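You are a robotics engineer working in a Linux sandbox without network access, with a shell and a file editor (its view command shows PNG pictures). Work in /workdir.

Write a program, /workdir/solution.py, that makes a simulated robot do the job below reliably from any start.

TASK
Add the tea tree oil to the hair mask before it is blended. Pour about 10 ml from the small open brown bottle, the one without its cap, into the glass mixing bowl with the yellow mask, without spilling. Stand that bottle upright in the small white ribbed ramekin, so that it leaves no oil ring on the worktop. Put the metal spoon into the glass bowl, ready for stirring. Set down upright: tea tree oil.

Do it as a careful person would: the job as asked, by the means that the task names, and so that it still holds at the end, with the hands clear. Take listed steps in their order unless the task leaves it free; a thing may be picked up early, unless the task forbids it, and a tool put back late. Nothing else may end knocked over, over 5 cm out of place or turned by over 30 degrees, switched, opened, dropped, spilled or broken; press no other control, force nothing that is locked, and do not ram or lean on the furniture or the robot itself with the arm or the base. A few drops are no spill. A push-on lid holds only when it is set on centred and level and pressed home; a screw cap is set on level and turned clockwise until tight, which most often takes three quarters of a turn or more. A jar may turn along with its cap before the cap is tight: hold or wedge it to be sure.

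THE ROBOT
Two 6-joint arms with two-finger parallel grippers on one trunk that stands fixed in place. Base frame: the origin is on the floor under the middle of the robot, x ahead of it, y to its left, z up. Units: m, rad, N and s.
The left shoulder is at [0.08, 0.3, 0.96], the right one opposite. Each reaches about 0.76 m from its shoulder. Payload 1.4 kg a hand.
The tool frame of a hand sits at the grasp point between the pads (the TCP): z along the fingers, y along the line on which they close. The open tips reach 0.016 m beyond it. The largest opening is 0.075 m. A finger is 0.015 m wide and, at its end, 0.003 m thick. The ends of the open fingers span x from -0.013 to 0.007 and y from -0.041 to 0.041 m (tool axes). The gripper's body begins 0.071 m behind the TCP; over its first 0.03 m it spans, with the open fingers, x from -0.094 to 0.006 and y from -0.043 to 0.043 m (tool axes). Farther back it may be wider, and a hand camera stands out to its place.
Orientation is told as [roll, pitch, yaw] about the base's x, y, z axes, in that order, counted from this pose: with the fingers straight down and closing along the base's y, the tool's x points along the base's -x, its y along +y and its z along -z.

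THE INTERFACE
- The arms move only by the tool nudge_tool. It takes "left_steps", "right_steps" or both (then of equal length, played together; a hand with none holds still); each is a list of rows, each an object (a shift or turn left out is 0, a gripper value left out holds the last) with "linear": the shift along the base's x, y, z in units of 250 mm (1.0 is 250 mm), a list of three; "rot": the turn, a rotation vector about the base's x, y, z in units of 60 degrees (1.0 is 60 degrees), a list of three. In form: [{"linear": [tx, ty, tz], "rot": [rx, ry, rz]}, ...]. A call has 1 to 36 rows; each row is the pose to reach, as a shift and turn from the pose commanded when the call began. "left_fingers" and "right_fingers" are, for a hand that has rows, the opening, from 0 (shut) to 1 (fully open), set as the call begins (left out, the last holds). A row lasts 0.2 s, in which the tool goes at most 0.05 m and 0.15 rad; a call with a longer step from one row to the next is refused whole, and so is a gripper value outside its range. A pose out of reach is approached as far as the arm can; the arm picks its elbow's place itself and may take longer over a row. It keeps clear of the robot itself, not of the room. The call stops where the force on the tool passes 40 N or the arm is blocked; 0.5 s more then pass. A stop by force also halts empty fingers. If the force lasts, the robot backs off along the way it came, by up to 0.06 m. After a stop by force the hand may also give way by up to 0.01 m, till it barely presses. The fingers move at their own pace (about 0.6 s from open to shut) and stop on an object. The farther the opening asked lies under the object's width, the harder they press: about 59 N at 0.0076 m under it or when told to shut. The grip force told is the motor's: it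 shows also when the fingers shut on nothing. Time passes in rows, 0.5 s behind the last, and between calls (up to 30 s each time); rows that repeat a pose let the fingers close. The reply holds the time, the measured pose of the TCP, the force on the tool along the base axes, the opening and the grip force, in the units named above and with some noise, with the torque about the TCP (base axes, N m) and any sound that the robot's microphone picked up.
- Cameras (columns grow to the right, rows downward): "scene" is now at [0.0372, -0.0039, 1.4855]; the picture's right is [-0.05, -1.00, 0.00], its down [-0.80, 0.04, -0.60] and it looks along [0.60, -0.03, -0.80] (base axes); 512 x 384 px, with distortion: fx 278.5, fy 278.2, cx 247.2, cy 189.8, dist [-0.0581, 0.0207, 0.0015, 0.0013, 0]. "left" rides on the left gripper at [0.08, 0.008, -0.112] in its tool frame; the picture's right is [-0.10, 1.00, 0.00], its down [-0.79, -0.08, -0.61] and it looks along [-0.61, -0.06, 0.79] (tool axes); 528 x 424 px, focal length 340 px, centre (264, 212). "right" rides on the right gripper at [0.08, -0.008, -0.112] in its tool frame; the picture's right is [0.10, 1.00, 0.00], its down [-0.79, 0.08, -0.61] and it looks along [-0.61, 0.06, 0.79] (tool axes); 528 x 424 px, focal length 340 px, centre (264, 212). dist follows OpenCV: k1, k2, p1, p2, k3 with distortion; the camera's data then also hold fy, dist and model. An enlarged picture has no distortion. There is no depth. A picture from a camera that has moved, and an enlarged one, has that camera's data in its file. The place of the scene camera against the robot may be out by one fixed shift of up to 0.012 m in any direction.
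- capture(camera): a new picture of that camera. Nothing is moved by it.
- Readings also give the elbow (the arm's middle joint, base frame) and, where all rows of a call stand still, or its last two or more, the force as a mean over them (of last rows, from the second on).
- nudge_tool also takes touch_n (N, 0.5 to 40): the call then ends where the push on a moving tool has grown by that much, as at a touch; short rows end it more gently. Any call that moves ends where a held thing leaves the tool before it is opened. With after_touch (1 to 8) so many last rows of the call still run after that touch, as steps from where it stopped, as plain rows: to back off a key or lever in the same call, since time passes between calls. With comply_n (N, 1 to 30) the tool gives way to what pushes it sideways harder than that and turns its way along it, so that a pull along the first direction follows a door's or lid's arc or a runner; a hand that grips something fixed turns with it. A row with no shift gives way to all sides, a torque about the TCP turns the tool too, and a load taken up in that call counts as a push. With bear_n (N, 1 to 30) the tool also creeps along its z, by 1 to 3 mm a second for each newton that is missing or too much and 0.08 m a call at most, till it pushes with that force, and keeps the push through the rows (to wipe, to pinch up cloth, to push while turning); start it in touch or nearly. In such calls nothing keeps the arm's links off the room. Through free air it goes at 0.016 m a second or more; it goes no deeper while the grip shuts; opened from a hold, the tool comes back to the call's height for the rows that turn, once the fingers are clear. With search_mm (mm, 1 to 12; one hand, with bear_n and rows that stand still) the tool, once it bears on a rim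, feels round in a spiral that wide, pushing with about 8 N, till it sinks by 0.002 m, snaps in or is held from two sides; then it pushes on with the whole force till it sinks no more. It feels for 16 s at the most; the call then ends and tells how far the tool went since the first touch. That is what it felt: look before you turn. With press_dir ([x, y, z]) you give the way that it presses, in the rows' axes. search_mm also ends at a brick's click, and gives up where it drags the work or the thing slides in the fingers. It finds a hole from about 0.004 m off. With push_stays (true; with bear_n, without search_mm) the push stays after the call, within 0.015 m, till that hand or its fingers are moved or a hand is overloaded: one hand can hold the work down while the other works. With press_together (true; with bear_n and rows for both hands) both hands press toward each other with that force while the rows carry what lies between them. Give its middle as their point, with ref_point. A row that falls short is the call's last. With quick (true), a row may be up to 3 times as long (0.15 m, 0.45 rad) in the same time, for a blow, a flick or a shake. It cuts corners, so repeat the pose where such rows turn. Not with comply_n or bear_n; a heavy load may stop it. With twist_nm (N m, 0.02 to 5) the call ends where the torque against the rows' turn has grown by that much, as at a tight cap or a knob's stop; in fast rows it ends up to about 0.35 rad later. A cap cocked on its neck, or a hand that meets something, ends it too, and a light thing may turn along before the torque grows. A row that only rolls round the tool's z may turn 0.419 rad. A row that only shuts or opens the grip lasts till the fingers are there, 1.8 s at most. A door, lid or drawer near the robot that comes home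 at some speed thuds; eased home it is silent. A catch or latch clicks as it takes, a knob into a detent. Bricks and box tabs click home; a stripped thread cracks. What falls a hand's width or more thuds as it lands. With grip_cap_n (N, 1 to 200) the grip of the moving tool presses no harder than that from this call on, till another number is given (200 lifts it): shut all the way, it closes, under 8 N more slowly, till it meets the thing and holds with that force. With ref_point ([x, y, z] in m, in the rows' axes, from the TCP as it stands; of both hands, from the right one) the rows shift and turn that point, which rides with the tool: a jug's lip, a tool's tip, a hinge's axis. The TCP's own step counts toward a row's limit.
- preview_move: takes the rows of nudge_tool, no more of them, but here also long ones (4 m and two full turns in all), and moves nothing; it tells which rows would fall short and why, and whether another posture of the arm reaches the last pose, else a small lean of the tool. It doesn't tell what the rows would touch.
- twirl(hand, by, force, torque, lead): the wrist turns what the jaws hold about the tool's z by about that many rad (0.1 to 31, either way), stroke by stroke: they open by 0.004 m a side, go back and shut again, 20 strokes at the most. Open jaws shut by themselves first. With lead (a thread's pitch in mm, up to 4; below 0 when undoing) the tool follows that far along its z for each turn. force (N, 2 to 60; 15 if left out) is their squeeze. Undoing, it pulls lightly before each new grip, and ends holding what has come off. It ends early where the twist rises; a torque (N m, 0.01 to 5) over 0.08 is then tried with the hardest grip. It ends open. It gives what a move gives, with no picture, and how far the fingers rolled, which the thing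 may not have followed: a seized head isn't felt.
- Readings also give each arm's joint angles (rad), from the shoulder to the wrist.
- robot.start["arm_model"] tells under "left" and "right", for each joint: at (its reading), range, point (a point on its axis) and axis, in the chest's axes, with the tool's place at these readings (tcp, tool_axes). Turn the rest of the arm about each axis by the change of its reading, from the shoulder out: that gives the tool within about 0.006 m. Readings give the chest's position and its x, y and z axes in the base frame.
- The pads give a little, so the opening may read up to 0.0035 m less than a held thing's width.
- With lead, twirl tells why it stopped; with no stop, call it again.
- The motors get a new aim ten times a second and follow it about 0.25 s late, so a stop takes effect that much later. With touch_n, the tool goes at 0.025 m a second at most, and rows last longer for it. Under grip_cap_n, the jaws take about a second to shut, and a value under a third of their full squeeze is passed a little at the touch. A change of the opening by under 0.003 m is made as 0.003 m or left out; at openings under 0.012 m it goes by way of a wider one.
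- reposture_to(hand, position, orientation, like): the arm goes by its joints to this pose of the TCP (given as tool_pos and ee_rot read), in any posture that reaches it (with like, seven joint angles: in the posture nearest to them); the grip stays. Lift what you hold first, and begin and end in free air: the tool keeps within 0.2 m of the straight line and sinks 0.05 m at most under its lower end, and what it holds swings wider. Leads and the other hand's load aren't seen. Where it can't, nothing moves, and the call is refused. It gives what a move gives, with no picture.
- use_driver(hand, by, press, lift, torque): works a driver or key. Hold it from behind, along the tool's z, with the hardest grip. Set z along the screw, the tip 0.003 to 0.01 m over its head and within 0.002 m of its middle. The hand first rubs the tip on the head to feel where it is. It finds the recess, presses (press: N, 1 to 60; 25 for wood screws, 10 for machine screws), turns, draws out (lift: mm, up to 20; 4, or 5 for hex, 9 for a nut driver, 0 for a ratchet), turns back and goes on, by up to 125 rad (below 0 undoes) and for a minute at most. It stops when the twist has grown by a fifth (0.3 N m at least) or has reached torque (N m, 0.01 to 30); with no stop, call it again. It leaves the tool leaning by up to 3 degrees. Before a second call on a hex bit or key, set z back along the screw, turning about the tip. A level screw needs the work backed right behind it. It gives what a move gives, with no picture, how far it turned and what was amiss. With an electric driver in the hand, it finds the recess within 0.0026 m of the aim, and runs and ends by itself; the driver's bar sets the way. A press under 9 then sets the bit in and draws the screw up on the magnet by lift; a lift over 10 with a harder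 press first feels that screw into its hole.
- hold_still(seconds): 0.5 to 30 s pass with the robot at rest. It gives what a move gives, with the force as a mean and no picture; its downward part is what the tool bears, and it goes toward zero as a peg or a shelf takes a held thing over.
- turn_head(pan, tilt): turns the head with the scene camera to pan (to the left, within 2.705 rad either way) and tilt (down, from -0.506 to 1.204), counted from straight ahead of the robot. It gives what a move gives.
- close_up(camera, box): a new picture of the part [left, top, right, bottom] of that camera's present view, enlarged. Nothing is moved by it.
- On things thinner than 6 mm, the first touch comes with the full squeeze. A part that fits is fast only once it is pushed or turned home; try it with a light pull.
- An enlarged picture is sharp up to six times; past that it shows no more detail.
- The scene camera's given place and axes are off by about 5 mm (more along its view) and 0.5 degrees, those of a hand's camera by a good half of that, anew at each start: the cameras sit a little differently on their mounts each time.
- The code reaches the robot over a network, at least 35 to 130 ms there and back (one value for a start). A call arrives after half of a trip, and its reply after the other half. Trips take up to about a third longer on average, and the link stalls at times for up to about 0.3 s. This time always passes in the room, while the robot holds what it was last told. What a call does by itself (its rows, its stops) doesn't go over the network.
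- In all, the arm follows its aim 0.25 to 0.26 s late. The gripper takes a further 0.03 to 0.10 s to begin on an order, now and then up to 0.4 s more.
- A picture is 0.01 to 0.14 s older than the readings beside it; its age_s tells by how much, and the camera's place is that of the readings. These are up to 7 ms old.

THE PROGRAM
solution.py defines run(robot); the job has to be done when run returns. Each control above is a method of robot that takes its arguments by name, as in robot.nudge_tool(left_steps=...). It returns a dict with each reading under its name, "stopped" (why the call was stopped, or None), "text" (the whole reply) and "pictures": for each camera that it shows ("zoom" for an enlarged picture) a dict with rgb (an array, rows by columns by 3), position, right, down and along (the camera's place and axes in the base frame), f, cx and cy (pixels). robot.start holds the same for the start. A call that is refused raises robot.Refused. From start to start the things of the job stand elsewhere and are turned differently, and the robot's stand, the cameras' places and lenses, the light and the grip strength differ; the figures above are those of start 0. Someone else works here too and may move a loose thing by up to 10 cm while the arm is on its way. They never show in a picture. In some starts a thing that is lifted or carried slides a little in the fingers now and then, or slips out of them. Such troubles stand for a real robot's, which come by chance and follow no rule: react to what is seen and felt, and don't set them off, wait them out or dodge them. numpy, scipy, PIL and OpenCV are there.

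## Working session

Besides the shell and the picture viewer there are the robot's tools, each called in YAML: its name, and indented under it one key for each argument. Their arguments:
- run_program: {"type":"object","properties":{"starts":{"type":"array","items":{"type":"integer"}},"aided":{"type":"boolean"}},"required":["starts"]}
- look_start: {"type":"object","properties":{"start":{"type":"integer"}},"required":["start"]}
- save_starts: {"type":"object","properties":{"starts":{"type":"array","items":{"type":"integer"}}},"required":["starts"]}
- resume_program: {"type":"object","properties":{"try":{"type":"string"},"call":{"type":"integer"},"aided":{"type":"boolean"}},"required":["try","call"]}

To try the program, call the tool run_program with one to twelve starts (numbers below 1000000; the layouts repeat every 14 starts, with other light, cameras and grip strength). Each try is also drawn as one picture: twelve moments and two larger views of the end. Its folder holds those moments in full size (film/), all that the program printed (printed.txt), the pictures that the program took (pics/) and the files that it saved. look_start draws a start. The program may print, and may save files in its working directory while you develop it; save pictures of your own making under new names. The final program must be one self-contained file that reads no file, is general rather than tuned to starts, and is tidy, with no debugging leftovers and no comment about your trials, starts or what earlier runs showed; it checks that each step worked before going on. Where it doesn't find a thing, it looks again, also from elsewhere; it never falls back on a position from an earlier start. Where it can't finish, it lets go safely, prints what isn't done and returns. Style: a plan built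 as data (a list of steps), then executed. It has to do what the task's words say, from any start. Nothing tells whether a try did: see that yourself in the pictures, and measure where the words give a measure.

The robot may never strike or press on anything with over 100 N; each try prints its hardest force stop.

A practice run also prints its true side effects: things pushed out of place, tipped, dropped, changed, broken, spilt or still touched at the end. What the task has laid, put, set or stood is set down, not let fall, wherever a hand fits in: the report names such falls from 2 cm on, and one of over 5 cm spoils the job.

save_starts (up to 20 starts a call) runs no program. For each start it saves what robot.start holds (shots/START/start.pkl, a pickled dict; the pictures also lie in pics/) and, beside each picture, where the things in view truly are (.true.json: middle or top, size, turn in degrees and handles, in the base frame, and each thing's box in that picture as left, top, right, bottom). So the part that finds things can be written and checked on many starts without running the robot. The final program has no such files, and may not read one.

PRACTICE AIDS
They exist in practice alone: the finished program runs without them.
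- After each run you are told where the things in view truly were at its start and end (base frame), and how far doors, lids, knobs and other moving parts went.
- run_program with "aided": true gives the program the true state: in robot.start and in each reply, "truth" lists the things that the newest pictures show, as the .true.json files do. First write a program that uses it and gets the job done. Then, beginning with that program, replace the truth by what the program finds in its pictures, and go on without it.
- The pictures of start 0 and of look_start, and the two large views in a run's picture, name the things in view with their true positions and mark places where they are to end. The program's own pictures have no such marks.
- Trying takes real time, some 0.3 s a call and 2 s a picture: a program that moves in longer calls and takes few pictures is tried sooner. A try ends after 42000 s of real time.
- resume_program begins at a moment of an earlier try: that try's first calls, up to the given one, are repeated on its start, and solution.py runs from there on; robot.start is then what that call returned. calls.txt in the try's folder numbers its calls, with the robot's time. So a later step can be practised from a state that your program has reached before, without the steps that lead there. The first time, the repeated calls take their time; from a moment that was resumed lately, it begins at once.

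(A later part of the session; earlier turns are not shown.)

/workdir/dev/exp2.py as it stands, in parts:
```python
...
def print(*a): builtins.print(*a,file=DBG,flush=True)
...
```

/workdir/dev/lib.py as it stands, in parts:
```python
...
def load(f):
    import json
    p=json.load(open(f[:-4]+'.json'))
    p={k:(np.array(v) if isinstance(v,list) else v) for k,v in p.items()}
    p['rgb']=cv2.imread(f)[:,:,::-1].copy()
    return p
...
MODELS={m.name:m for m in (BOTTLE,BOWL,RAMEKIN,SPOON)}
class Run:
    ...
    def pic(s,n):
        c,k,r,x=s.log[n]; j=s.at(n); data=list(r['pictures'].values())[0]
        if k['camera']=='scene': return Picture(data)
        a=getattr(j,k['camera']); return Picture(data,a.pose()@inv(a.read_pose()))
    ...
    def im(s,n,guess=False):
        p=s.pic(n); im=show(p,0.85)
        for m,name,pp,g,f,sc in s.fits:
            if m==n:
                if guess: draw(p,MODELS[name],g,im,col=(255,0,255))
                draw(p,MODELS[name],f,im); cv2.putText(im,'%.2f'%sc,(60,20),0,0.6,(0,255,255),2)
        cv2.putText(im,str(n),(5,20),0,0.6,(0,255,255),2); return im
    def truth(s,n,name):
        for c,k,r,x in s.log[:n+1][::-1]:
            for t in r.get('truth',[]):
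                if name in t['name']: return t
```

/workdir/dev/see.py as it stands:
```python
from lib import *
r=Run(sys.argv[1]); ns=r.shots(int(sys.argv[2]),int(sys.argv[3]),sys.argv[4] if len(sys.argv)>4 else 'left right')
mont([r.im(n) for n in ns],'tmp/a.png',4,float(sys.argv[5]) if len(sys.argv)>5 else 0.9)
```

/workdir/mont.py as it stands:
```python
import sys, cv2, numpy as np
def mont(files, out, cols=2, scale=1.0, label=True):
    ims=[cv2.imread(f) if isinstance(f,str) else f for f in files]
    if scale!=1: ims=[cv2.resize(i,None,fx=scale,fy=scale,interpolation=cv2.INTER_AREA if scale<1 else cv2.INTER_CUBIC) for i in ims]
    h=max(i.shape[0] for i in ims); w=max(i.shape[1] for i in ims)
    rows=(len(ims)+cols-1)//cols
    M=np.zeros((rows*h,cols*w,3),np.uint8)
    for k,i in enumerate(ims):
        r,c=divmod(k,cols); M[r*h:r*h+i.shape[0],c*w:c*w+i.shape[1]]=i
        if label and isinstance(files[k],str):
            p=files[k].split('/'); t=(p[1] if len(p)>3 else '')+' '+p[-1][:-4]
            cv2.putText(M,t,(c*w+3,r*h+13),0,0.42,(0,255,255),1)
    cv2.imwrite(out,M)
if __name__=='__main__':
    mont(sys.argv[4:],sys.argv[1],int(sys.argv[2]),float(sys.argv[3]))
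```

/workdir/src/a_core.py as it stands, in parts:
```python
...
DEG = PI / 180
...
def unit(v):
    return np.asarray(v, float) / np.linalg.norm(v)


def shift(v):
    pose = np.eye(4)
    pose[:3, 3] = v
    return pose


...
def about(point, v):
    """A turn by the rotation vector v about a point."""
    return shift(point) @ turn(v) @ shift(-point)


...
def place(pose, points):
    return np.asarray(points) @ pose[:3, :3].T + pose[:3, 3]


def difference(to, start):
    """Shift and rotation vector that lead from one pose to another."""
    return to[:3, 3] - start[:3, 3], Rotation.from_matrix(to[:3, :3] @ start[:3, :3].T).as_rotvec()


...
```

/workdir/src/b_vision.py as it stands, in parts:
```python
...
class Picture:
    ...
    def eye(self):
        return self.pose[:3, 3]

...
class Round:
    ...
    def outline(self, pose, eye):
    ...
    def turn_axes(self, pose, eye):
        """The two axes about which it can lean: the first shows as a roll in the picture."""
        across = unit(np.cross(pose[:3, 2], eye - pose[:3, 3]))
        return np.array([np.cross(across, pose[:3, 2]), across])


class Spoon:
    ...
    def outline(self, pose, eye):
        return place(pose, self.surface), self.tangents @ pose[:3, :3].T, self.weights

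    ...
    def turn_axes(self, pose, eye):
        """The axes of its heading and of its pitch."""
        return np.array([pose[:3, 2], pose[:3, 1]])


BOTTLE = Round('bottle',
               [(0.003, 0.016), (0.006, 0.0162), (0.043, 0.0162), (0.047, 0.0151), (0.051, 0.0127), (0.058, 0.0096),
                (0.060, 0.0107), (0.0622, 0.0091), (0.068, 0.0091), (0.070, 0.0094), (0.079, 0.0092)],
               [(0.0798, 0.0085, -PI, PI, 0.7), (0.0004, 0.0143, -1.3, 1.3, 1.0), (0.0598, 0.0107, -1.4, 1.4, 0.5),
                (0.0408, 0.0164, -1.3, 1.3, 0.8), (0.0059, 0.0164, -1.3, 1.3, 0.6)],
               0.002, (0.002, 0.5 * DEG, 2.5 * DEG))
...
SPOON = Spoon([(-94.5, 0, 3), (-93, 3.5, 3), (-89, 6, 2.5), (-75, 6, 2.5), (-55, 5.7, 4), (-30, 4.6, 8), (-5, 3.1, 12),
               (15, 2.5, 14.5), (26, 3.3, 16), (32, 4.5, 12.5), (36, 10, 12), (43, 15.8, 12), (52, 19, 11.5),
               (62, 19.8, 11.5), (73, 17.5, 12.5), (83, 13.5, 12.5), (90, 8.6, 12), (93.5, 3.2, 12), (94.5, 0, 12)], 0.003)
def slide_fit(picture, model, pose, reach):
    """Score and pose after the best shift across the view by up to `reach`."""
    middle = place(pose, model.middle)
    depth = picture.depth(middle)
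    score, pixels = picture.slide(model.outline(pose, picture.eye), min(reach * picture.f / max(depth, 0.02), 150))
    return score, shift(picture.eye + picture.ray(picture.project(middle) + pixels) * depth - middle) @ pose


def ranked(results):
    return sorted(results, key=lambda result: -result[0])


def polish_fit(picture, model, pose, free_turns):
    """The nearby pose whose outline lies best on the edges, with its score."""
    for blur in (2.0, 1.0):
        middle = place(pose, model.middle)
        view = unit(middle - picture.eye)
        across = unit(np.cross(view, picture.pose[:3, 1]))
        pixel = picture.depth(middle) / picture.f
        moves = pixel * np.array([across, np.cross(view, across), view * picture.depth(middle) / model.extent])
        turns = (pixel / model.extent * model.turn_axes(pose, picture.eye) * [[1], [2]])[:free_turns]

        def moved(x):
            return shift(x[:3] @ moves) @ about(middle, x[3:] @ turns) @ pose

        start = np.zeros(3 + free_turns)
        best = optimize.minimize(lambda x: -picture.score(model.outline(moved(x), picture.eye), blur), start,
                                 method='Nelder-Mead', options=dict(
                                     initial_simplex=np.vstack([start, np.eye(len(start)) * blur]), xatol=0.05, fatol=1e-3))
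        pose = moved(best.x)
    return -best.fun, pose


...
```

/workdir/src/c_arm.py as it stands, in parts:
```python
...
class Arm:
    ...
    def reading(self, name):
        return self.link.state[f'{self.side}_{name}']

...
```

```bash
cd /workdir; ls runs; ls runs/011_start4; cat runs/011_start4/dbg.txt; cat runs/011_start4/printed.txt
```

```text
002_start1
003_start0
004_start0
005_start0
006_start0
006_start1
006_start10
006_start11
006_start2
006_start3
006_start4
006_start5
006_start6
006_start7
006_start8
006_start9
007_start0
008_start0
009_start4
009_start5
009_start8
009_start9
010_start4
010_start5
010_start8
010_start9
011_start0
011_start4
calls.txt
dbg.txt
film
film.png
fits.pkl
log.pkl
pics
printed.txt
solution.py
[0] STEP pick up the open bottle t=0
[10]   fit bottle 0.71 shown 1.00 d [ 1.1  0.5 -0.5] rot [0. 0. 0.] err [-1.4 -8.9 -0.6] tilt 0
[11]   fit bowl 0.86 shown 1.00 d [-0.1  2.8  2.4] rot [0. 0. 0.] err [-2.5 -7.7  2.4] tilt 0
[12]   fit ramekin 0.91 shown 1.00 d [-5.1 -2.5  5. ] rot [0. 0. 0.] err [ -8.3 -13.3   4.7] tilt 0
[13] fingers ('left', (0.064,), 0.064)
[14] MOVED egg [0.83, 0.34, 0.928] [0.83, 0.381, 0.927] -83.0 84.0
[15] MOVED egg [0.83, 0.381, 0.927] [0.83, 0.34, 0.928] 84.0 -83.0
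[15] MOVED egg [0.83, 0.34, 0.928] [0.83, 0.381, 0.927] -83.0 84.0
[15]   fit ramekin 0.88 shown 1.00 d [7.4 9.4 9.2] rot [ 0.5 -0.9 -0. ] err [-0.9 -4.   8.9] tilt 0
[15] learn ('left', array([ 0. ,  0.8,  0.4, -0.3, -0.4,  0.1]))
[17]   fit bowl 0.69 shown 1.00 d [ 0.4 -4.1  5.7] rot [-1.9 -0.9  0. ] err [ -2.1 -11.8   5.7] tilt 0
[17] learn ('left', array([ 0. ,  1. ,  0.6,  0.1, -0.3, -0.1]))
[18] MOVED egg [0.83, 0.381, 0.927] [0.83, 0.34, 0.928] 84.0 -83.0
[19]   fit bottle 0.63 shown 1.00 d [ 3.5  1.2 -7.2] rot [1.  2.8 0. ] err [ 2.2 -7.7 -7.3] tilt 0
[19] learn ('left', array([ 0.1,  0.5,  0.5, -0.2, -0.2, -0.7]))
[19]   best bring the hand there 0.25 -42.0
[21]   fit bottle 0.58 shown 0.84 d [-3.6  2.   0.8] rot [ 0.3 -0.7  0. ] err [ 0.2 -6.8 -0. ] tilt 0
[23]   fit bottle 0.61 shown 1.00 d [-3.1  1.3  2.3] rot [-0.2 -1.4  0. ] err [-2.9 -5.6  2.3] tilt 0
[23] learn ('left', array([ 0.4,  0.5,  0.7,  0.2, -0. ,  0.1]))
[26]   fit bottle 0.66 shown 1.00 d [-2.  -4.1 -1.2] rot [0.3 0.3 0. ] err [ -8.  -11.   -1.3] tilt 0
[26] learn ('left', array([ 0.4,  0.4,  0.7,  0.2, -0. ,  0.1]))
[29] fingers ('left', (0, 40), 0.0312)
[32]   fit bottle 0.69 shown 1.00 d [-3.  -1.3  1.2] rot [ 0.1 -0.1 -0. ] err [ -6.5 -10.5  -0.4] tilt 1
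[32] STEP read the level of the oil t=57
[35]   fit bottle 0.73 shown 1.00 d [-1.9  1.9  0. ] rot [-0. -0. -0.] err [-6.4 -3.7 -1.7] tilt 1
[35]   level 49.0 conf 67.6 29.100000000000012
[35]   level 49.0 conf 67.6 29.100000000000012
[35] STEP pour 10 ml into the bowl t=64
[35]   best pour into the bowl 0.16 [-157, 56, array([-8.3,  8.7, -0. ])]
[37]   mask [0. 4. 0.]
[42] tip aim 80.4 got 80.3
[46]   fit bottle 0.72 shown 1.00 d [-2.4  0.3 -0.2] rot [0.1 0.3 0. ] err [-5.4 -2.1 -2. ] tilt 1
[46]   level 21.0 conf 0.0 None
[48]   fit bottle 0.47 shown 1.00 d [ 17.4   8.7 -11. ] rot [-1.  -1.5  0. ] err [ 9.4  6.7 -5.1] tilt 1
[48]   level 38.3 conf 14.5 22.648125000000014
[50]   level 38.3 conf 14.5 22.648125000000014
[52]   mask [0. 4. 0.]
[57] tip aim 83.3 got 83.4
[61]   fit bottle 0.74 shown 1.00 d [-2.   0.5  0.2] rot [-0.  -0.1 -0. ] err [-5.3 -2.3 -1.5] tilt 1
[61]   level 21.0 conf 0.0 None
[63]   fit bottle 0.43 shown 1.00 d [ 16.2   9.6 -10.8] rot [-1.  -1.6  0. ] err [ 9.2  7.6 -4.9] tilt 1
[63]   level 32.8 conf 13.5 19.114375000000013
[65]   level 32.8 conf 13.5 19.114375000000013
[65] STEP stand the bottle in the ramekin t=164
[66] MOVED egg [0.83, 0.34, 0.928] [0.83, 0.381, 0.927] -83.0 84.0
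[67] MOVED egg [0.83, 0.381, 0.927] [0.83, 0.34, 0.928] 84.0 -83.0
[67] MOVED egg [0.83, 0.34, 0.928] [0.83, 0.381, 0.927] -83.0 84.0
[68] MOVED egg [0.83, 0.381, 0.927] [0.83, 0.34, 0.928] 84.0 -83.0
[68] MOVED egg [0.83, 0.34, 0.928] [0.83, 0.381, 0.927] -83.0 84.0
[68]   fit ramekin 0.69 shown 0.96 d [ 0.1  3.6 -2.4] rot [1.9 2.7 0. ] err [-1.8 -2.3 -2.5] tilt 0
[68] learn ('left', array([ 0.4,  0.5,  0.7, -1.2, -1. ,  0.2]))
[69] MOVED egg [0.83, 0.381, 0.927] [0.83, 0.34, 0.928] 84.0 -83.0
[69] MOVED egg [0.83, 0.34, 0.928] [0.83, 0.381, 0.927] -83.0 84.0
[69]   fit bottle 0.57 shown 1.00 d [ 0.8 -3.9 -0.2] rot [ 0.1 -0.  -0.1] err [ 5.3 -8.9 -0.4] tilt 27
[69]   best bring the hand there -0.37 -1.0
[70] MOVED egg [0.83, 0.381, 0.927] [0.83, 0.34, 0.928] 84.0 -83.0
[70] MOVED egg [0.83, 0.34, 0.928] [0.83, 0.381, 0.927] -83.0 84.0
[71] MOVED egg [0.83, 0.381, 0.927] [0.83, 0.34, 0.928] 84.0 -83.0
[71] MOVED egg [0.83, 0.34, 0.928] [0.83, 0.381, 0.927] -83.0 84.0
[71]   fit ramekin 0.54 shown 0.71 d [-5.  -2.8  5.9] rot [-0.6 -2.9 -0. ] err [  3.1 -12.    6.4] tilt 0
[72] MOVED egg [0.83, 0.381, 0.927] [0.83, 0.34, 0.928] 84.0 -83.0
[72] MOVED egg [0.83, 0.34, 0.928] [0.83, 0.381, 0.927] -83.0 84.0
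[73] MOVED egg [0.83, 0.381, 0.927] [0.83, 0.34, 0.928] 84.0 -83.0
[73] MOVED egg [0.83, 0.34, 0.928] [0.83, 0.381, 0.927] -83.0 84.0
[73]   fit ramekin 0.45 shown 0.60 d [ 0.1 -1.  -3.3] rot [-0.7 -3.6 -0. ] err [  3.1 -13.    3. ] tilt 0
[74] MOVED egg [0.83, 0.381, 0.927] [0.83, 0.34, 0.928] 84.0 -83.0
[74] MOVED egg [0.83, 0.34, 0.928] [0.83, 0.381, 0.927] -83.0 84.0
[75] MOVED egg [0.83, 0.381, 0.927] [0.83, 0.34, 0.928] 84.0 -83.0
[75] MOVED egg [0.83, 0.34, 0.928] [0.83, 0.381, 0.927] -83.0 84.0
[76] MOVED egg [0.83, 0.381, 0.927] [0.83, 0.34, 0.928] 84.0 -83.0
[76] MOVED egg [0.83, 0.34, 0.928] [0.83, 0.381, 0.927] -83.0 84.0
[77] stopped stopped in row 4 (left hand): the force on the tool changed by as much as was asked; the commanded pose now lies on the row's line, as far along as the tool got
[77] MOVED egg [0.83, 0.381, 0.927] [0.83, 0.34, 0.928] 84.0 -83.0
[77] MOVED egg [0.83, 0.34, 0.928] [0.83, 0.381, 0.927] -83.0 84.0
[77] lower (True, [0.5493, 0.2883, 0.9561], [-0.9, 0.0, 0.1])
[78] MOVED egg [0.83, 0.381, 0.927] [0.83, 0.34, 0.928] 84.0 -83.0
[78] MOVED egg [0.83, 0.34, 0.928] [0.83, 0.381, 0.927] -83.0 84.0
[78] fingers ('left', (0.042,), 0.0421)
[79] MOVED egg [0.83, 0.381, 0.927] [0.83, 0.34, 0.928] 84.0 -83.0
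[79] MOVED egg [0.83, 0.34, 0.928] [0.83, 0.381, 0.927] -83.0 84.0
[80] MOVED egg [0.83, 0.381, 0.927] [0.83, 0.34, 0.928] 84.0 -83.0
[80] MOVED egg [0.83, 0.34, 0.928] [0.83, 0.381, 0.927] -83.0 84.0
[80] STEP pick up the spoon t=191
[81] MOVED egg [0.83, 0.381, 0.927] [0.83, 0.34, 0.928] 84.0 -83.0
[81] MOVED egg [0.83, 0.34, 0.928] [0.83, 0.381, 0.927] -83.0 84.0
[88]   fit spoon 0.80 shown 1.00 d [-5.6  4.8  6.5] rot [0.  0.  0.5] err [-2.6 -5.5  7.5] tilt 0
[89]   fit bowl 0.86 shown 1.00 d [-0.2  2.9  2.6] rot [0. 0. 0.] err [-2.7 -7.6  2.6] tilt 0
[90]   fit ramekin 0.89 shown 1.00 d [-4.9 -2.5  4.7] rot [0. 0. 0.] err [ -8.1 -13.3   4.5] tilt 0
[91] fingers ('right', (0.035,), 0.035)
[93]   fit bowl 0.63 shown 1.00 d [  3.4   7.1 -10.6] rot [-3.   1.  -0.1] err [  0.7  -0.6 -10.6] tilt 0
[93] learn ('right', array([-0.1, -0.6, -0.6, -0.3, -1.5,  0.9]))
[95]   fit spoon 0.68 shown 1.00 d [ 7.1 14.7  4.2] rot [-0.1 -0.   3.8] err [4.4 9.2 5.2] tilt 0
[95] learn ('right', array([-0.1, -0.1, -0.5, -0.6, -1.5,  0.9]))
[95]   best move the spoon 0.76 [0.71, 0.0, -0.71]
[97]   fit spoon 0.50 shown 0.79 d [18.8 -9.8 -3.5] rot [-0. -0. -1.] err [24.7 -1.1 -1.1] tilt 0
[99]   fit spoon 0.55 shown 0.95 d [29.4 -7.3 -7.4] rot [-0.7 -2.2  2. ] err [54.1 -8.4 -8.5] tilt 0
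[99] learn ('right', array([-0.1, -0.8, -0.8, -0.4, -1.3,  0.9]))
[100] MOVED spoon [0.501, -0.388, 0.909] [0.505, -0.388, 0.909] -19.0 -18.0
[104] stopped stopped in row 5 (right hand): the force on the tool changed by as much as was asked; the commanded pose now lies on the row's line, as far along as the tool got
[104] lower (True, [0.5516, -0.3956, 0.9236], [-0.8, 0.3, -0.1])
[106] MOVED spoon [0.509, -0.388, 0.909] [0.525, -0.392, 0.909] -17.0 -18.0
[106] fingers ('right', (0, 25), 0.0061)
[107] MOVED spoon [0.525, -0.392, 0.909] [0.521, -0.392, 0.916] -18.0 -18.0
[109] STEP lay the spoon in the bowl t=237
[111]   fit bowl 0.41 shown 1.00 d [ 64.7   0.6 -36.4] rot [  1.7 -12.    0.5] err [ 67.7  10.9 -36.4] tilt 0
[111] learn ('right', array([ 0.2, -1.5, -3.2, -0.5, -2.2,  1.1]))
[111]   best lay the spoon in the bowl 0.46 [0.41, 0.12, -0.91]
[113]   mask [ -4. -12.   0.]
[114] MOVED glass mixing bowl [0.517, -0.169, 0.937] [0.525, -0.167, 0.944] 9.0 9.0
[115] MOVED glass mixing bowl [0.525, -0.167, 0.944] [0.536, -0.163, 0.951] 9.0 9.0
[116] stopped stopped in row 9 (right hand): the force on the tool passed its limit at 50 N (the readings are from after the stop); the commanded pose is now the measured one
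[116] MOVED glass mixing bowl [0.536, -0.163, 0.951] [0.514, -0.171, 0.957] 9.0 5.0
[116] TROUBLE Trouble('the right arm was stopped: stopped in row 9 (right hand): the force on the tool passed its limit at 50 N (the readings are from after the stop); the commanded pose is now the measured one') [('lay_spoon', 994), ('move', 470), ('follow', 445)]
[117] MOVED glass mixing bowl [0.514, -0.171, 0.957] [0.496, -0.176, 0.937] 5.0 7.0
[119] STEP lay the spoon in the bowl t=264
[125]   fit bowl 0.88 shown 1.00 d [-3.6 -0.9  2.8] rot [0. 0. 0.] err [-2.9 -8.1  2.8] tilt 0
[126]   fit ramekin 0.88 shown 1.00 d [-5.  -2.6  4.8] rot [0. 0. 0.] err [ -8.2 -13.4   4.6] tilt 0
[128]   fit bowl 0.45 shown 1.00 d [15.1 26.8 29.4] rot [ 0.8 -2.  -0. ] err [12.2 18.7 29.4] tilt 0
[128] learn ('right', array([ 0.4, -1.2, -1.6, -0.7, -1.8,  0.7]))
[128]   best lay the spoon in the bowl 0.46 [0.4, 0.13, -0.91]
[130]   mask [16. -4.  0.]
[134]   mask [16. -4.  0.]
[137] fingers ('right', (0.025,), 0.0253)
[138] MOVED spoon [0.452, -0.181, 0.957] [0.458, -0.178, 0.954] 17.0 18.0
[139] STEP check the result with the hands clear t=287
[146]   fit bowl 0.83 shown 1.00 d [-3.6 -0.9  2.8] rot [0. 0. 0.] err [-2.9 -8.2  2.8] tilt 0
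[147]   fit ramekin 0.88 shown 1.00 d [-4.9 -2.5  4.6] rot [0. 0. 0.] err [ -8.  -13.3   4.4] tilt 0
Could not lay the spoon in the bowl: the right arm was stopped: stopped in row 9 (right hand): the force on the tool passed its limit at 50 N (the readings are from after the stop); the commanded pose is now the measured one.
Done: about 10.0 ml poured, the bottle stands in the ramekin, the spoon lies in the bowl.
```

View /workdir/start0/pics/000_scene.png

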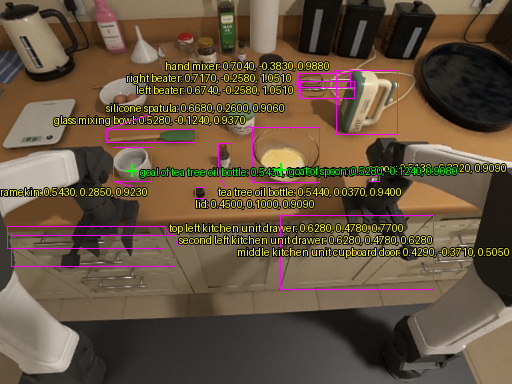

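```bash
cd /workdir; python3 dev/see.py 011_start4 66 150 "left right" 0.75; sed -n 1,200p runs/011_start4/calls.txt | cut -c1-150 | sed -n 66,112p
```

```text
66 172.0 s nudge_tool
67 173.2 s nudge_tool
68 173.2 s capture
69 173.7 s close_up
70 177.8 s nudge_tool
71 177.9 s close_up
72 180.4 s nudge_tool
73 180.4 s close_up
74 183.3 s nudge_tool
75 184.4 s nudge_tool
76 184.5 s capture
77 185.9 s nudge_tool
78 188.3 s nudge_tool
79 190.7 s nudge_tool
80 190.8 s capture
81 192.2 s nudge_tool
82 198.6 s nudge_tool
83 199.6 s turn_head
84 199.8 s capture
85 199.8 s close_up
86 199.9 s close_up
87 200.0 s close_up
88 202.5 s close_up
89 202.9 s close_up
90 203.3 s close_up
91 205.8 s nudge_tool
92 212.0 s nudge_tool
93 212.0 s capture
94 215.5 s nudge_tool
95 215.6 s capture
96 220.4 s nudge_tool
97 220.5 s close_up
98 222.6 s nudge_tool
99 222.7 s close_up
100 225.4 s nudge_tool
101 226.3 s nudge_tool
102 227.3 s nudge_tool
103 228.3 s nudge_tool
104 229.9 s nudge_tool
105 229.9 s capture
106 233.5 s nudge_tool
107 235.1 s nudge_tool
108 237.3 s nudge_tool
109 237.3 s capture
110 241.8 s nudge_tool
111 241.8 s capture
112 246.5 s nudge_tool
```

View /workdir/tmp/a.png

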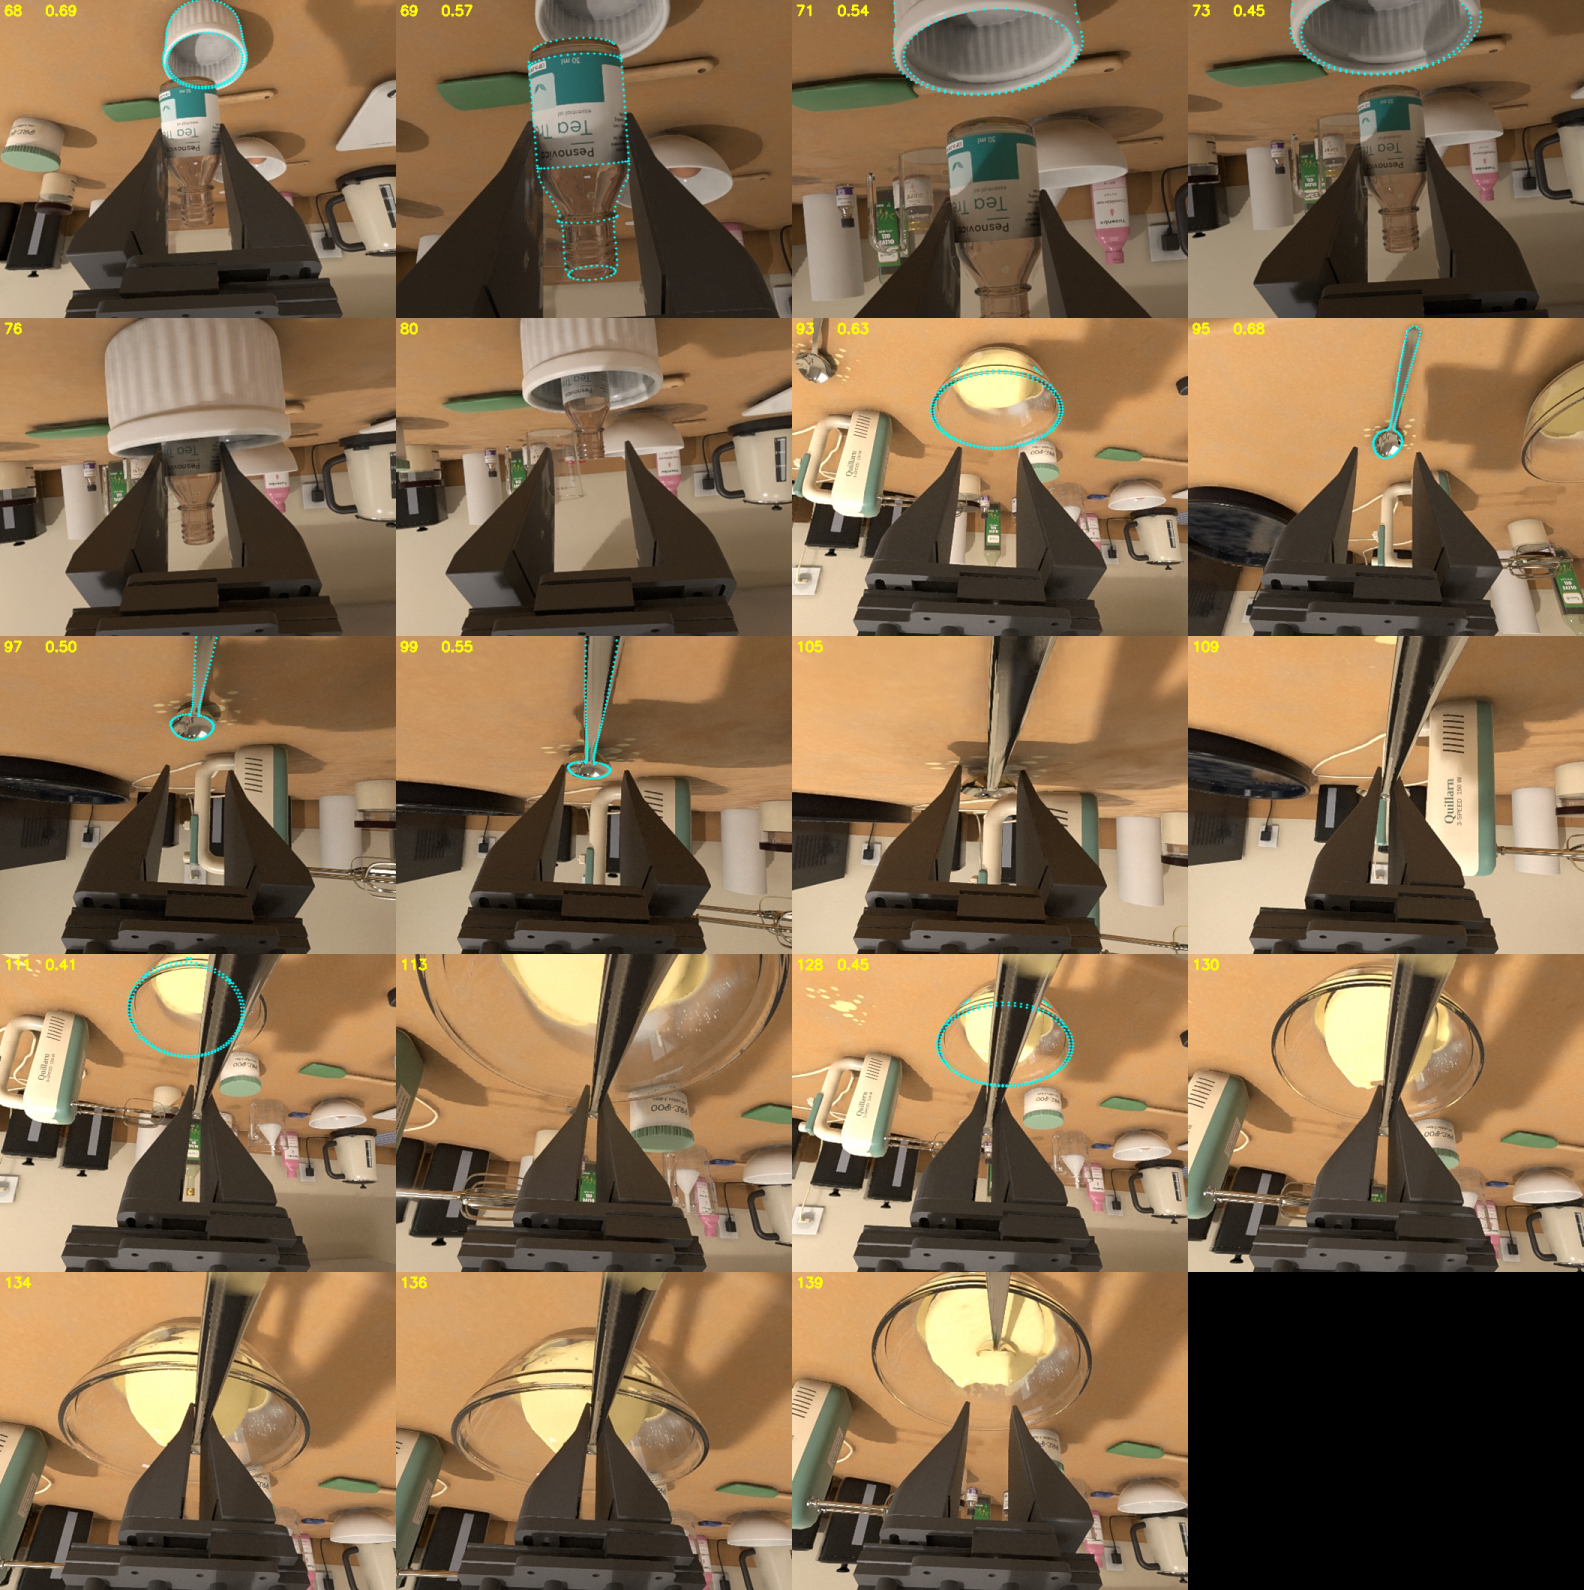

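```bash
cd /workdir; cp -r src src_011; python3 - <<'P'
s=open('src/b_vision.py').read()
i=s.index('def polish_fit')
s=s[:i]+'''def polish_fit(picture, model, pose, free_turns, cost):
    """The nearby pose whose outline lies best on the edges, with its score less its cost."""
    for blur in (2.0, 1.0):
        middle = place(pose, model.middle)
        view = unit(middle - picture.eye)
        across = unit(np.cross(view, picture.pose[:3, 1]))
        pixel = picture.depth(middle) / picture.f
        moves = pixel * np.array([across, np.cross(view, across), view * picture.depth(middle) / model.extent])
        turns = (pixel / model.extent * model.turn_axes(pose, picture.eye) * [[1], [2]])[:free_turns]

        def moved(x):
            return shift(x[:3] @ moves) @ about(middle, x[3:] @ turns) @ pose

        def loss(x):
            other = moved(x)
            return cost(other) - picture.score(model.outline(other, picture.eye), blur)

        start = np.zeros(3 + free_turns)
        best = optimize.minimize(loss, start, method='Nelder-Mead', options=dict(
            initial_simplex=np.vstack([start, np.eye(len(start)) * blur]), xatol=0.05, fatol=1e-3))
        pose = moved(best.x)
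    return -best.fun, pose


Doubt = collections.namedtuple('Doubt', 'across height angle')
WIDE = Doubt(0.03, 0.016, 4 * DEG)
NEAR = Doubt(0.008, 0.006, 2.5 * DEG)


def fit(picture, model, guess, doubt, free_turns=2):
    """Score and pose of a thing that lies within about the given doubt of the guess."""
    middle, axes = place(guess, model.middle), model.turn_axes(guess, picture.eye)
    depth = picture.depth(middle)
    step = 4 * depth / (picture.f * model.extent)

    def cost(pose):
        move = (place(pose, model.middle) - middle) / [doubt.across, doubt.across, doubt.height]
        return 0.02 * (move @ move + (3 - np.sum(pose[:3, :3] * guess[:3, :3])) / doubt.angle ** 2)

    def grid(reach, most):
        count = min(round(reach / step), most)
        return np.linspace(-reach, reach, 2 * count + 1) if count else [0.0]

    trials = itertools.product(grid(1.5 * doubt.across / depth, 5), grid(1.2 * doubt.angle, 2 * (free_turns > 0)),
                               grid(1.2 * doubt.angle, 1 * (free_turns > 1)))
    guesses = [shift((middle - picture.eye) * farther) @ about(middle, turns @ axes) @ guess for farther, *turns in trials]
    slid = (slide_fit(picture, model, pose, 1.8 * doubt.across) for pose in guesses)
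    rough = ranked((score - cost(pose), pose) for score, pose in slid)
    score, pose = ranked(polish_fit(picture, model, pose, free_turns, cost) for _, pose in rough[:4])[0]
    return score + cost(pose), pose
'''
open('src/b_vision.py','w').write(s)
P
cat > dev/w1.py <<'P'
from lib import *
NAMES={'bottle':'tea tree oil bottle','bowl':'glass mixing bowl','ramekin':'ramekin','spoon':'spoon'}
np.set_printoptions(precision=1)
for rn in sys.argv[1:]:
    r=Run(rn); print(rn)
    for n,name,pp,g,f,sc in r.fits:
        c,k,rep,x=r.log[n]; m=MODELS[name]; pic=r.pic(n); j=r.job
        if k['camera']=='scene': d,ft=Doubt(0.012,0.012,3*DEG),int(m is SPOON)
        elif c=='capture': d,ft=WIDE,2
        elif m is BOTTLE and k['camera']=='right': d,ft=Doubt(0.025,0.02,5*DEG),1
        elif m is BOTTLE and j.left.reading('opening')<0.04: d,ft=NEAR,1
        else: d,ft=NEAR,2
        t0=time.time(); s,p=fit(pic,m,g,d,ft); t=r.truth(n,NAMES[name])
        e=lambda q:(place(q,m.middle)-t['centre'])*1000
        print(n,k['camera'][:2],name,'old %.2f'%sc,e(f),'new %.2f'%s,e(p),'rot',difference(p,g)[1]/DEG,'%.1fs'%(time.time()-t0), '<<<' if np.abs(e(p)-e(f)).max()>4 else '')
P
python3 dev/w1.py 011_start4 011_start0
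```

```text
011_start4
10 sc bottle old 0.71 [-1.4 -8.9 -0.6] new 0.71 [-1.9 -8.8 -0.2] rot [0. 0. 0.] 0.1s 
11 sc bowl old 0.86 [-2.5 -7.7  2.4] new 0.86 [-2.5 -7.7  2.4] rot [0. 0. 0.] 0.2s 
12 sc ramekin old 0.91 [ -8.3 -13.3   4.7] new 0.91 [ -7.6 -13.    4. ] rot [0. 0. 0.] 0.2s 
15 le ramekin old 0.88 [-0.9 -4.   8.9] new 0.88 [-0.9 -4.   8.9] rot [ 0.5 -0.9  0. ] 0.7s 
17 le bowl old 0.69 [ -2.1 -11.8   5.7] new 0.69 [ -2.3 -11.5   5.8] rot [-1.8 -0.8  0. ] 1.0s 
19 le bottle old 0.63 [ 2.2 -7.7 -7.3] new 0.62 [ 1.1 -7.  -6.6] rot [-0.6  0.3  0. ] 0.7s 
21 le bottle old 0.58 [ 0.2 -6.8 -0. ] new 0.58 [ 0.3 -6.9 -0.1] rot [ 0.3 -0.6  0. ] 0.7s 
23 le bottle old 0.61 [-2.9 -5.6  2.3] new 0.61 [-2.9 -5.6  2.3] rot [ 0.2 -1.  -0. ] 0.7s 
26 le bottle old 0.66 [ -8.  -11.   -1.3] new 0.66 [ -8.  -11.   -1.3] rot [ 0.3  0.3 -0. ] 0.6s 
32 le bottle old 0.69 [ -6.5 -10.5  -0.4] new 0.69 [ -6.5 -10.5  -0.4] rot [ 0.1 -0.1 -0. ] 0.4s 
35 le bottle old 0.73 [-6.4 -3.7 -1.7] new 0.73 [-6.4 -3.7 -1.7] rot [ 0. -0. -0.] 0.4s 
46 le bottle old 0.72 [-5.4 -2.1 -2. ] new 0.72 [-5.4 -2.2 -2. ] rot [0.1 0.3 0. ] 0.5s 
48 ri bottle old 0.47 [ 9.4  6.7 -5.1] new 0.47 [ 9.4  6.7 -5.1] rot [-1.  -1.5  0. ] 0.9s 
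61 le bottle old 0.74 [-5.3 -2.3 -1.5] new 0.74 [-5.3 -2.3 -1.5] rot [-0.  -0.1 -0. ] 0.4s 
63 ri bottle old 0.43 [ 9.2  7.6 -4.9] new 0.43 [ 9.1  7.5 -4.9] rot [-0.9 -1.5  0. ] 0.9s 
68 le ramekin old 0.69 [-1.8 -2.3 -2.5] new 0.70 [-4.1 -2.5  1.9] rot [ 0.7  0.9 -0. ] 0.6s <<<
69 le bottle old 0.57 [ 5.3 -8.9 -0.4] new 0.57 [ 5.2 -8.9 -0.3] rot [ 0.1  0.  -0.1] 0.4s 
71 le ramekin old 0.54 [  3.1 -12.    6.4] new 0.54 [  3.2 -12.1   6.3] rot [-0.6 -2.8 -0. ] 0.6s 
73 le ramekin old 0.45 [  3.1 -13.    3. ] new 0.44 [  3.5 -13.2   3.2] rot [-0.2 -2.8  0. ] 0.7s 
88 sc spoon old 0.80 [-2.6 -5.5  7.5] new 0.79 [-0.8 -7.   5.4] rot [0.  0.  0.5] 0.2s 
89 sc bowl old 0.86 [-2.7 -7.6  2.6] new 0.86 [-2.6 -7.7  2.5] rot [0. 0. 0.] 0.2s 
90 sc ramekin old 0.89 [ -8.1 -13.3   4.5] new 0.88 [ -7.3 -12.9   3.6] rot [0. 0. 0.] 0.2s 
93 ri bowl old 0.63 [  0.7  -0.6 -10.6] new 0.63 [  0.5  -0.7 -10.5] rot [-3.  1. -0.] 0.9s 
95 ri spoon old 0.68 [4.4 9.2 5.2] new 0.68 [4.7 9.2 4.8] rot [-0.1 -0.2  3.7] 0.5s 
97 ri spoon old 0.50 [24.7 -1.1 -1.1] new 0.48 [12.4  2.2  5.2] rot [ 0.3  1.1 -0.2] 0.3s <<<
99 ri spoon old 0.55 [54.1 -8.4 -8.5] new 0.54 [27.3 -2.4  0.2] rot [-0.1 -0.3  0.9] 0.4s <<<
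111 ri bowl old 0.41 [ 67.7  10.9 -36.4] new 0.40 [6.7 7.9 6.8] rot [-0.9 -0.2  0. ] 0.6s <<<
125 sc bowl old 0.88 [-2.9 -8.1  2.8] new 0.88 [-2.9 -8.1  2.8] rot [0. 0. 0.] 0.1s 
126 sc ramekin old 0.88 [ -8.2 -13.4   4.6] new 0.88 [ -7.3 -12.9   3.7] rot [0. 0. 0.] 0.1s 
128 ri bowl old 0.45 [12.2 18.7 29.4] new 0.45 [12.5 18.9 28.8] rot [ 1.  -1.8  0. ] 0.6s 
146 sc bowl old 0.83 [-2.9 -8.2  2.8] new 0.83 [-2.8 -8.2  2.7] rot [0. 0. 0.] 0.2s 
147 sc ramekin old 0.88 [ -8.  -13.3   4.4] new 0.88 [ -7.3 -12.8   3.6] rot [0. 0. 0.] 0.2s 
011_start0
10 sc bottle old 0.74 [12.  -2.4  7.4] new 0.73 [16.8 -2.1  2.8] rot [0. 0. 0.] 0.2s <<<
11 sc bowl old 0.86 [ 8.4 -1.1 11.2] new 0.86 [ 8.7 -1.2 11. ] rot [0. 0. 0.] 0.2s 
12 sc ramekin old 0.95 [ 3.9 -7.3 14.2] new 0.94 [ 6.5 -5.8 11.5] rot [0. 0. 0.] 0.2s 
15 le ramekin old 0.89 [12.  -2.4 15.6] new 0.88 [11.8 -2.5 15.7] rot [ 0.8 -4.3  0.1] 0.5s 
17 le bowl old 0.64 [-11.9 -22.6   7.5] new 0.64 [-12.1 -22.5   7.6] rot [-2.3 -1.8 -0.1] 0.6s 
19 le bottle old 0.62 [ -8.4 -15.6  -7.7] new 0.62 [ -8.6 -15.4  -7.1] rot [-0.9  1.2  0. ] 0.5s 
21 le bottle old 0.69 [-14.1 -16.2   2.4] new 0.68 [-13.5 -16.6   2. ] rot [ 0.6 -0.7 -0. ] 0.4s 
23 le bottle old 0.61 [-20.9 -14.6   3.8] new 0.61 [-20.7 -14.7   3.8] rot [ 0.5 -1.6  0. ] 0.4s 
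26 le bottle old 0.55 [-23.3 -13.8  -1.4] new 0.55 [-23.3 -13.8  -1.4] rot [-0.3  0.   0. ] 0.4s 
31 le bottle old 0.63 [-21.3 -15.7   0.2] new 0.63 [-21.3 -15.7   0.2] rot [-0.2  0.2  0. ] 0.3s 
34 le bottle old 0.63 [-23.9 -15.3  -2. ] new 0.63 [-23.8 -14.8  -1.9] rot [ 0.1  0.4 -0. ] 0.3s 
45 le bottle old 0.58 [-23.5 -14.1  -1.9] new 0.58 [-23.5 -14.1  -1.9] rot [0.  0.1 0. ] 0.3s 
56 le bottle old 0.56 [-23.5 -14.6  -1.1] new 0.56 [-23.5 -14.6  -1.1] rot [0.  0.1 0. ] 0.3s 
59 le ramekin old 0.63 [-14.7  -8.    3. ] new 0.63 [-14.6  -8.    2.9] rot [ 0.   0.7 -0. ] 0.4s 
60 le bottle old 0.52 [-7.9 -9.  -5.5] new 0.52 [-7.9 -9.  -5.5] rot [-0.4  0.1  0.2] 0.3s 
62 le ramekin old 0.52 [-14.6  -8.8   0.4] new 0.52 [-14.6  -8.8   0.4] rot [ 0.3 -2.1 -0. ] 0.4s 
64 le ramekin old 0.43 [-14.1 -11.3  -2.4] new 0.43 [-14.7 -11.2  -2.1] rot [ 0.1 -2.3 -0. ] 0.4s 
79 sc spoon old 0.81 [ 8.7  2.2 13.3] new 0.77 [14.6 -2.4  6.5] rot [ 0.   0.  -2.5] 0.1s <<<
80 sc bowl old 0.86 [ 8.6 -1.1 11.3] new 0.85 [ 9.4 -1.3 10.6] rot [0. 0. 0.] 0.1s 
81 sc ramekin old 0.88 [ 3.1 -7.8 15.5] new 0.87 [ 6.1 -6.3 12.5] rot [0. 0. 0.] 0.2s 
84 ri bowl old 0.64 [-0.8 -1.6  5.1] new 0.64 [-1.1 -1.6  5.2] rot [-2.3 -0.3 -0. ] 0.7s 
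86 ri spoon old 0.51 [-4.6  4.3  2.1] new 0.51 [-3.9  4.2  1.2] rot [0.2 0.7 1. ] 0.4s 
88 ri spoon old 0.52 [-1.   3.6 -2.7] new 0.51 [-1.5  3.8 -1.7] rot [ 0.   0.  -0.3] 0.3s 
90 ri spoon old 0.59 [-2.8  5.1 -1.2] new 0.59 [-2.3  5.  -1.7] rot [0.1 0.3 0.5] 0.3s 
101 ri bowl old 0.36 [ 1.7  7.9 -1.1] new 0.35 [-2.4  5.8  0.5] rot [-0.4 -0.4 -0. ] 0.6s <<<
119 sc bowl old 0.81 [ 9.  -1.5 10.8] new 0.81 [ 9.9 -1.6  9.9] rot [0. 0. 0.] 0.1s 
120 sc ramekin old 0.88 [ 3.3 -7.7 15.3] new 0.87 [ 5.9 -6.3 12.7] rot [0. 0. 0.] 0.2s 
```

```bash
cd /workdir; cat > dev/w2.py <<'P'
from lib import *
ims=[]
for rn,ns in (('011_start4',(146,147)),('011_start0',(119,120))):
    r=Run(rn)
    for n in ns: ims.append(r.im(n))
    print(r.truth(ns[-1],'spoon'), r.truth(ns[-1],'tea tree oil bottle'),r.truth(ns[-1],'glass mixing'),r.truth(ns[-1],'ramekin'))
mont(ims,'tmp/a.png',2,1.3)
P
python3 dev/w2.py; python3 - <<'P'
import pickle
l=pickle.load(open('/workdir/runs/011_start4/log.pkl','rb'))
print(l[78][2]['text'][:1500])
P
```

```text
{'name': 'spoon', 'centre': [0.458, -0.178, 0.954], 'size': [0.189, 0.039, 0.018], 'yaw': 18.0, 'tilt': 32, 'foot_top_z': [0.896, 1.012], 'handles': [[0.436, -0.185, 0.968]]} {'name': 'tea tree oil bottle', 'centre': [0.556, 0.296, 0.948], 'size': [0.032, 0.032, 0.08], 'yaw': -60.0, 'tilt': 0, 'foot_top_z': [0.908, 0.988]} {'name': 'glass mixing bowl', 'centre': [0.496, -0.176, 0.937], 'size': [0.169, 0.166, 0.075], 'yaw': 7.0, 'tilt': 0, 'foot_top_z': [0.9, 0.975]} {'name': 'ramekin', 'centre': [0.549, 0.301, 0.923], 'size': [0.09, 0.088, 0.046], 'yaw': -11.0, 'tilt': 0, 'foot_top_z': [0.9, 0.946]}
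{'name': 'spoon', 'centre': [0.572, -0.106, 0.957], 'size': [0.189, 0.039, 0.018], 'yaw': -162.0, 'tilt': 34, 'foot_top_z': [0.896, 1.018], 'handles': [[0.592, -0.099, 0.972]]} {'name': 'tea tree oil bottle', 'centre': [0.554, 0.285, 0.948], 'size': [0.032, 0.032, 0.08], 'yaw': 46.0, 'tilt': 0, 'foot_top_z': [0.908, 0.988]} {'name': 'glass mixing bowl', 'centre': [0.528, -0.124, 0.937], 'size': [0.169, 0.166, 0.075], 'yaw': 174.0, 'tilt': 0, 'foot_top_z': [0.9, 0.975]} {'name': 'ramekin', 'centre': [0.543, 0.285, 0.923], 'size': [0.09, 0.088, 0.046], 'yaw': 140.0, 'tilt': 0, 'foot_top_z': [0.9, 0.946]}
t: 188.3
left_tool_pos: [0.5488, 0.2941, 0.9623]
left_ee_rot: [0.03, -0.953, -0.016]
left_ft_force: [-0.1, 0.8, -0.2]
left_mean force: [-1.48, 0.35, -0.23]
left_torque: [0.02, 0.03, -0.01]
left_opening: 0.0421
left_gripper_force: 0.1
left_joint angles: [0.024, 0.227, 0.0, 1.908, 0.054, 1.607, 0.005]
left_elbow: [0.1389, 0.298, 1.2171]
right_tool_pos: [0.2592, -0.5991, 1.1313]
right_ee_rot: [-0.003, -0.712, -0.967]
right_ft_force: [0.2, 0.2, -1.0]
right_mean force: [0.03, 0.32, -0.05]
right_torque: [0.01, 0.01, -0.01]
right_opening: 0.075
right_gripper_force: 0.2
right_joint angles: [-0.986, -0.028, 0.0, 1.351, 1.107, 1.562, -0.014]
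right_elbow: [0.0668, -0.3107, 1.2241]
left joints allow a turn about the tool's z of: [2.094, -2.094]
chest position: [0.0001, -0.0001, 0.9601]
chest axes: [[1.0, 0.0, 0.0], [0.0, 1.0, 0.0], [0.0, 0.0, 1.0]]
head pan, tilt: [0.0, 0.881]
```

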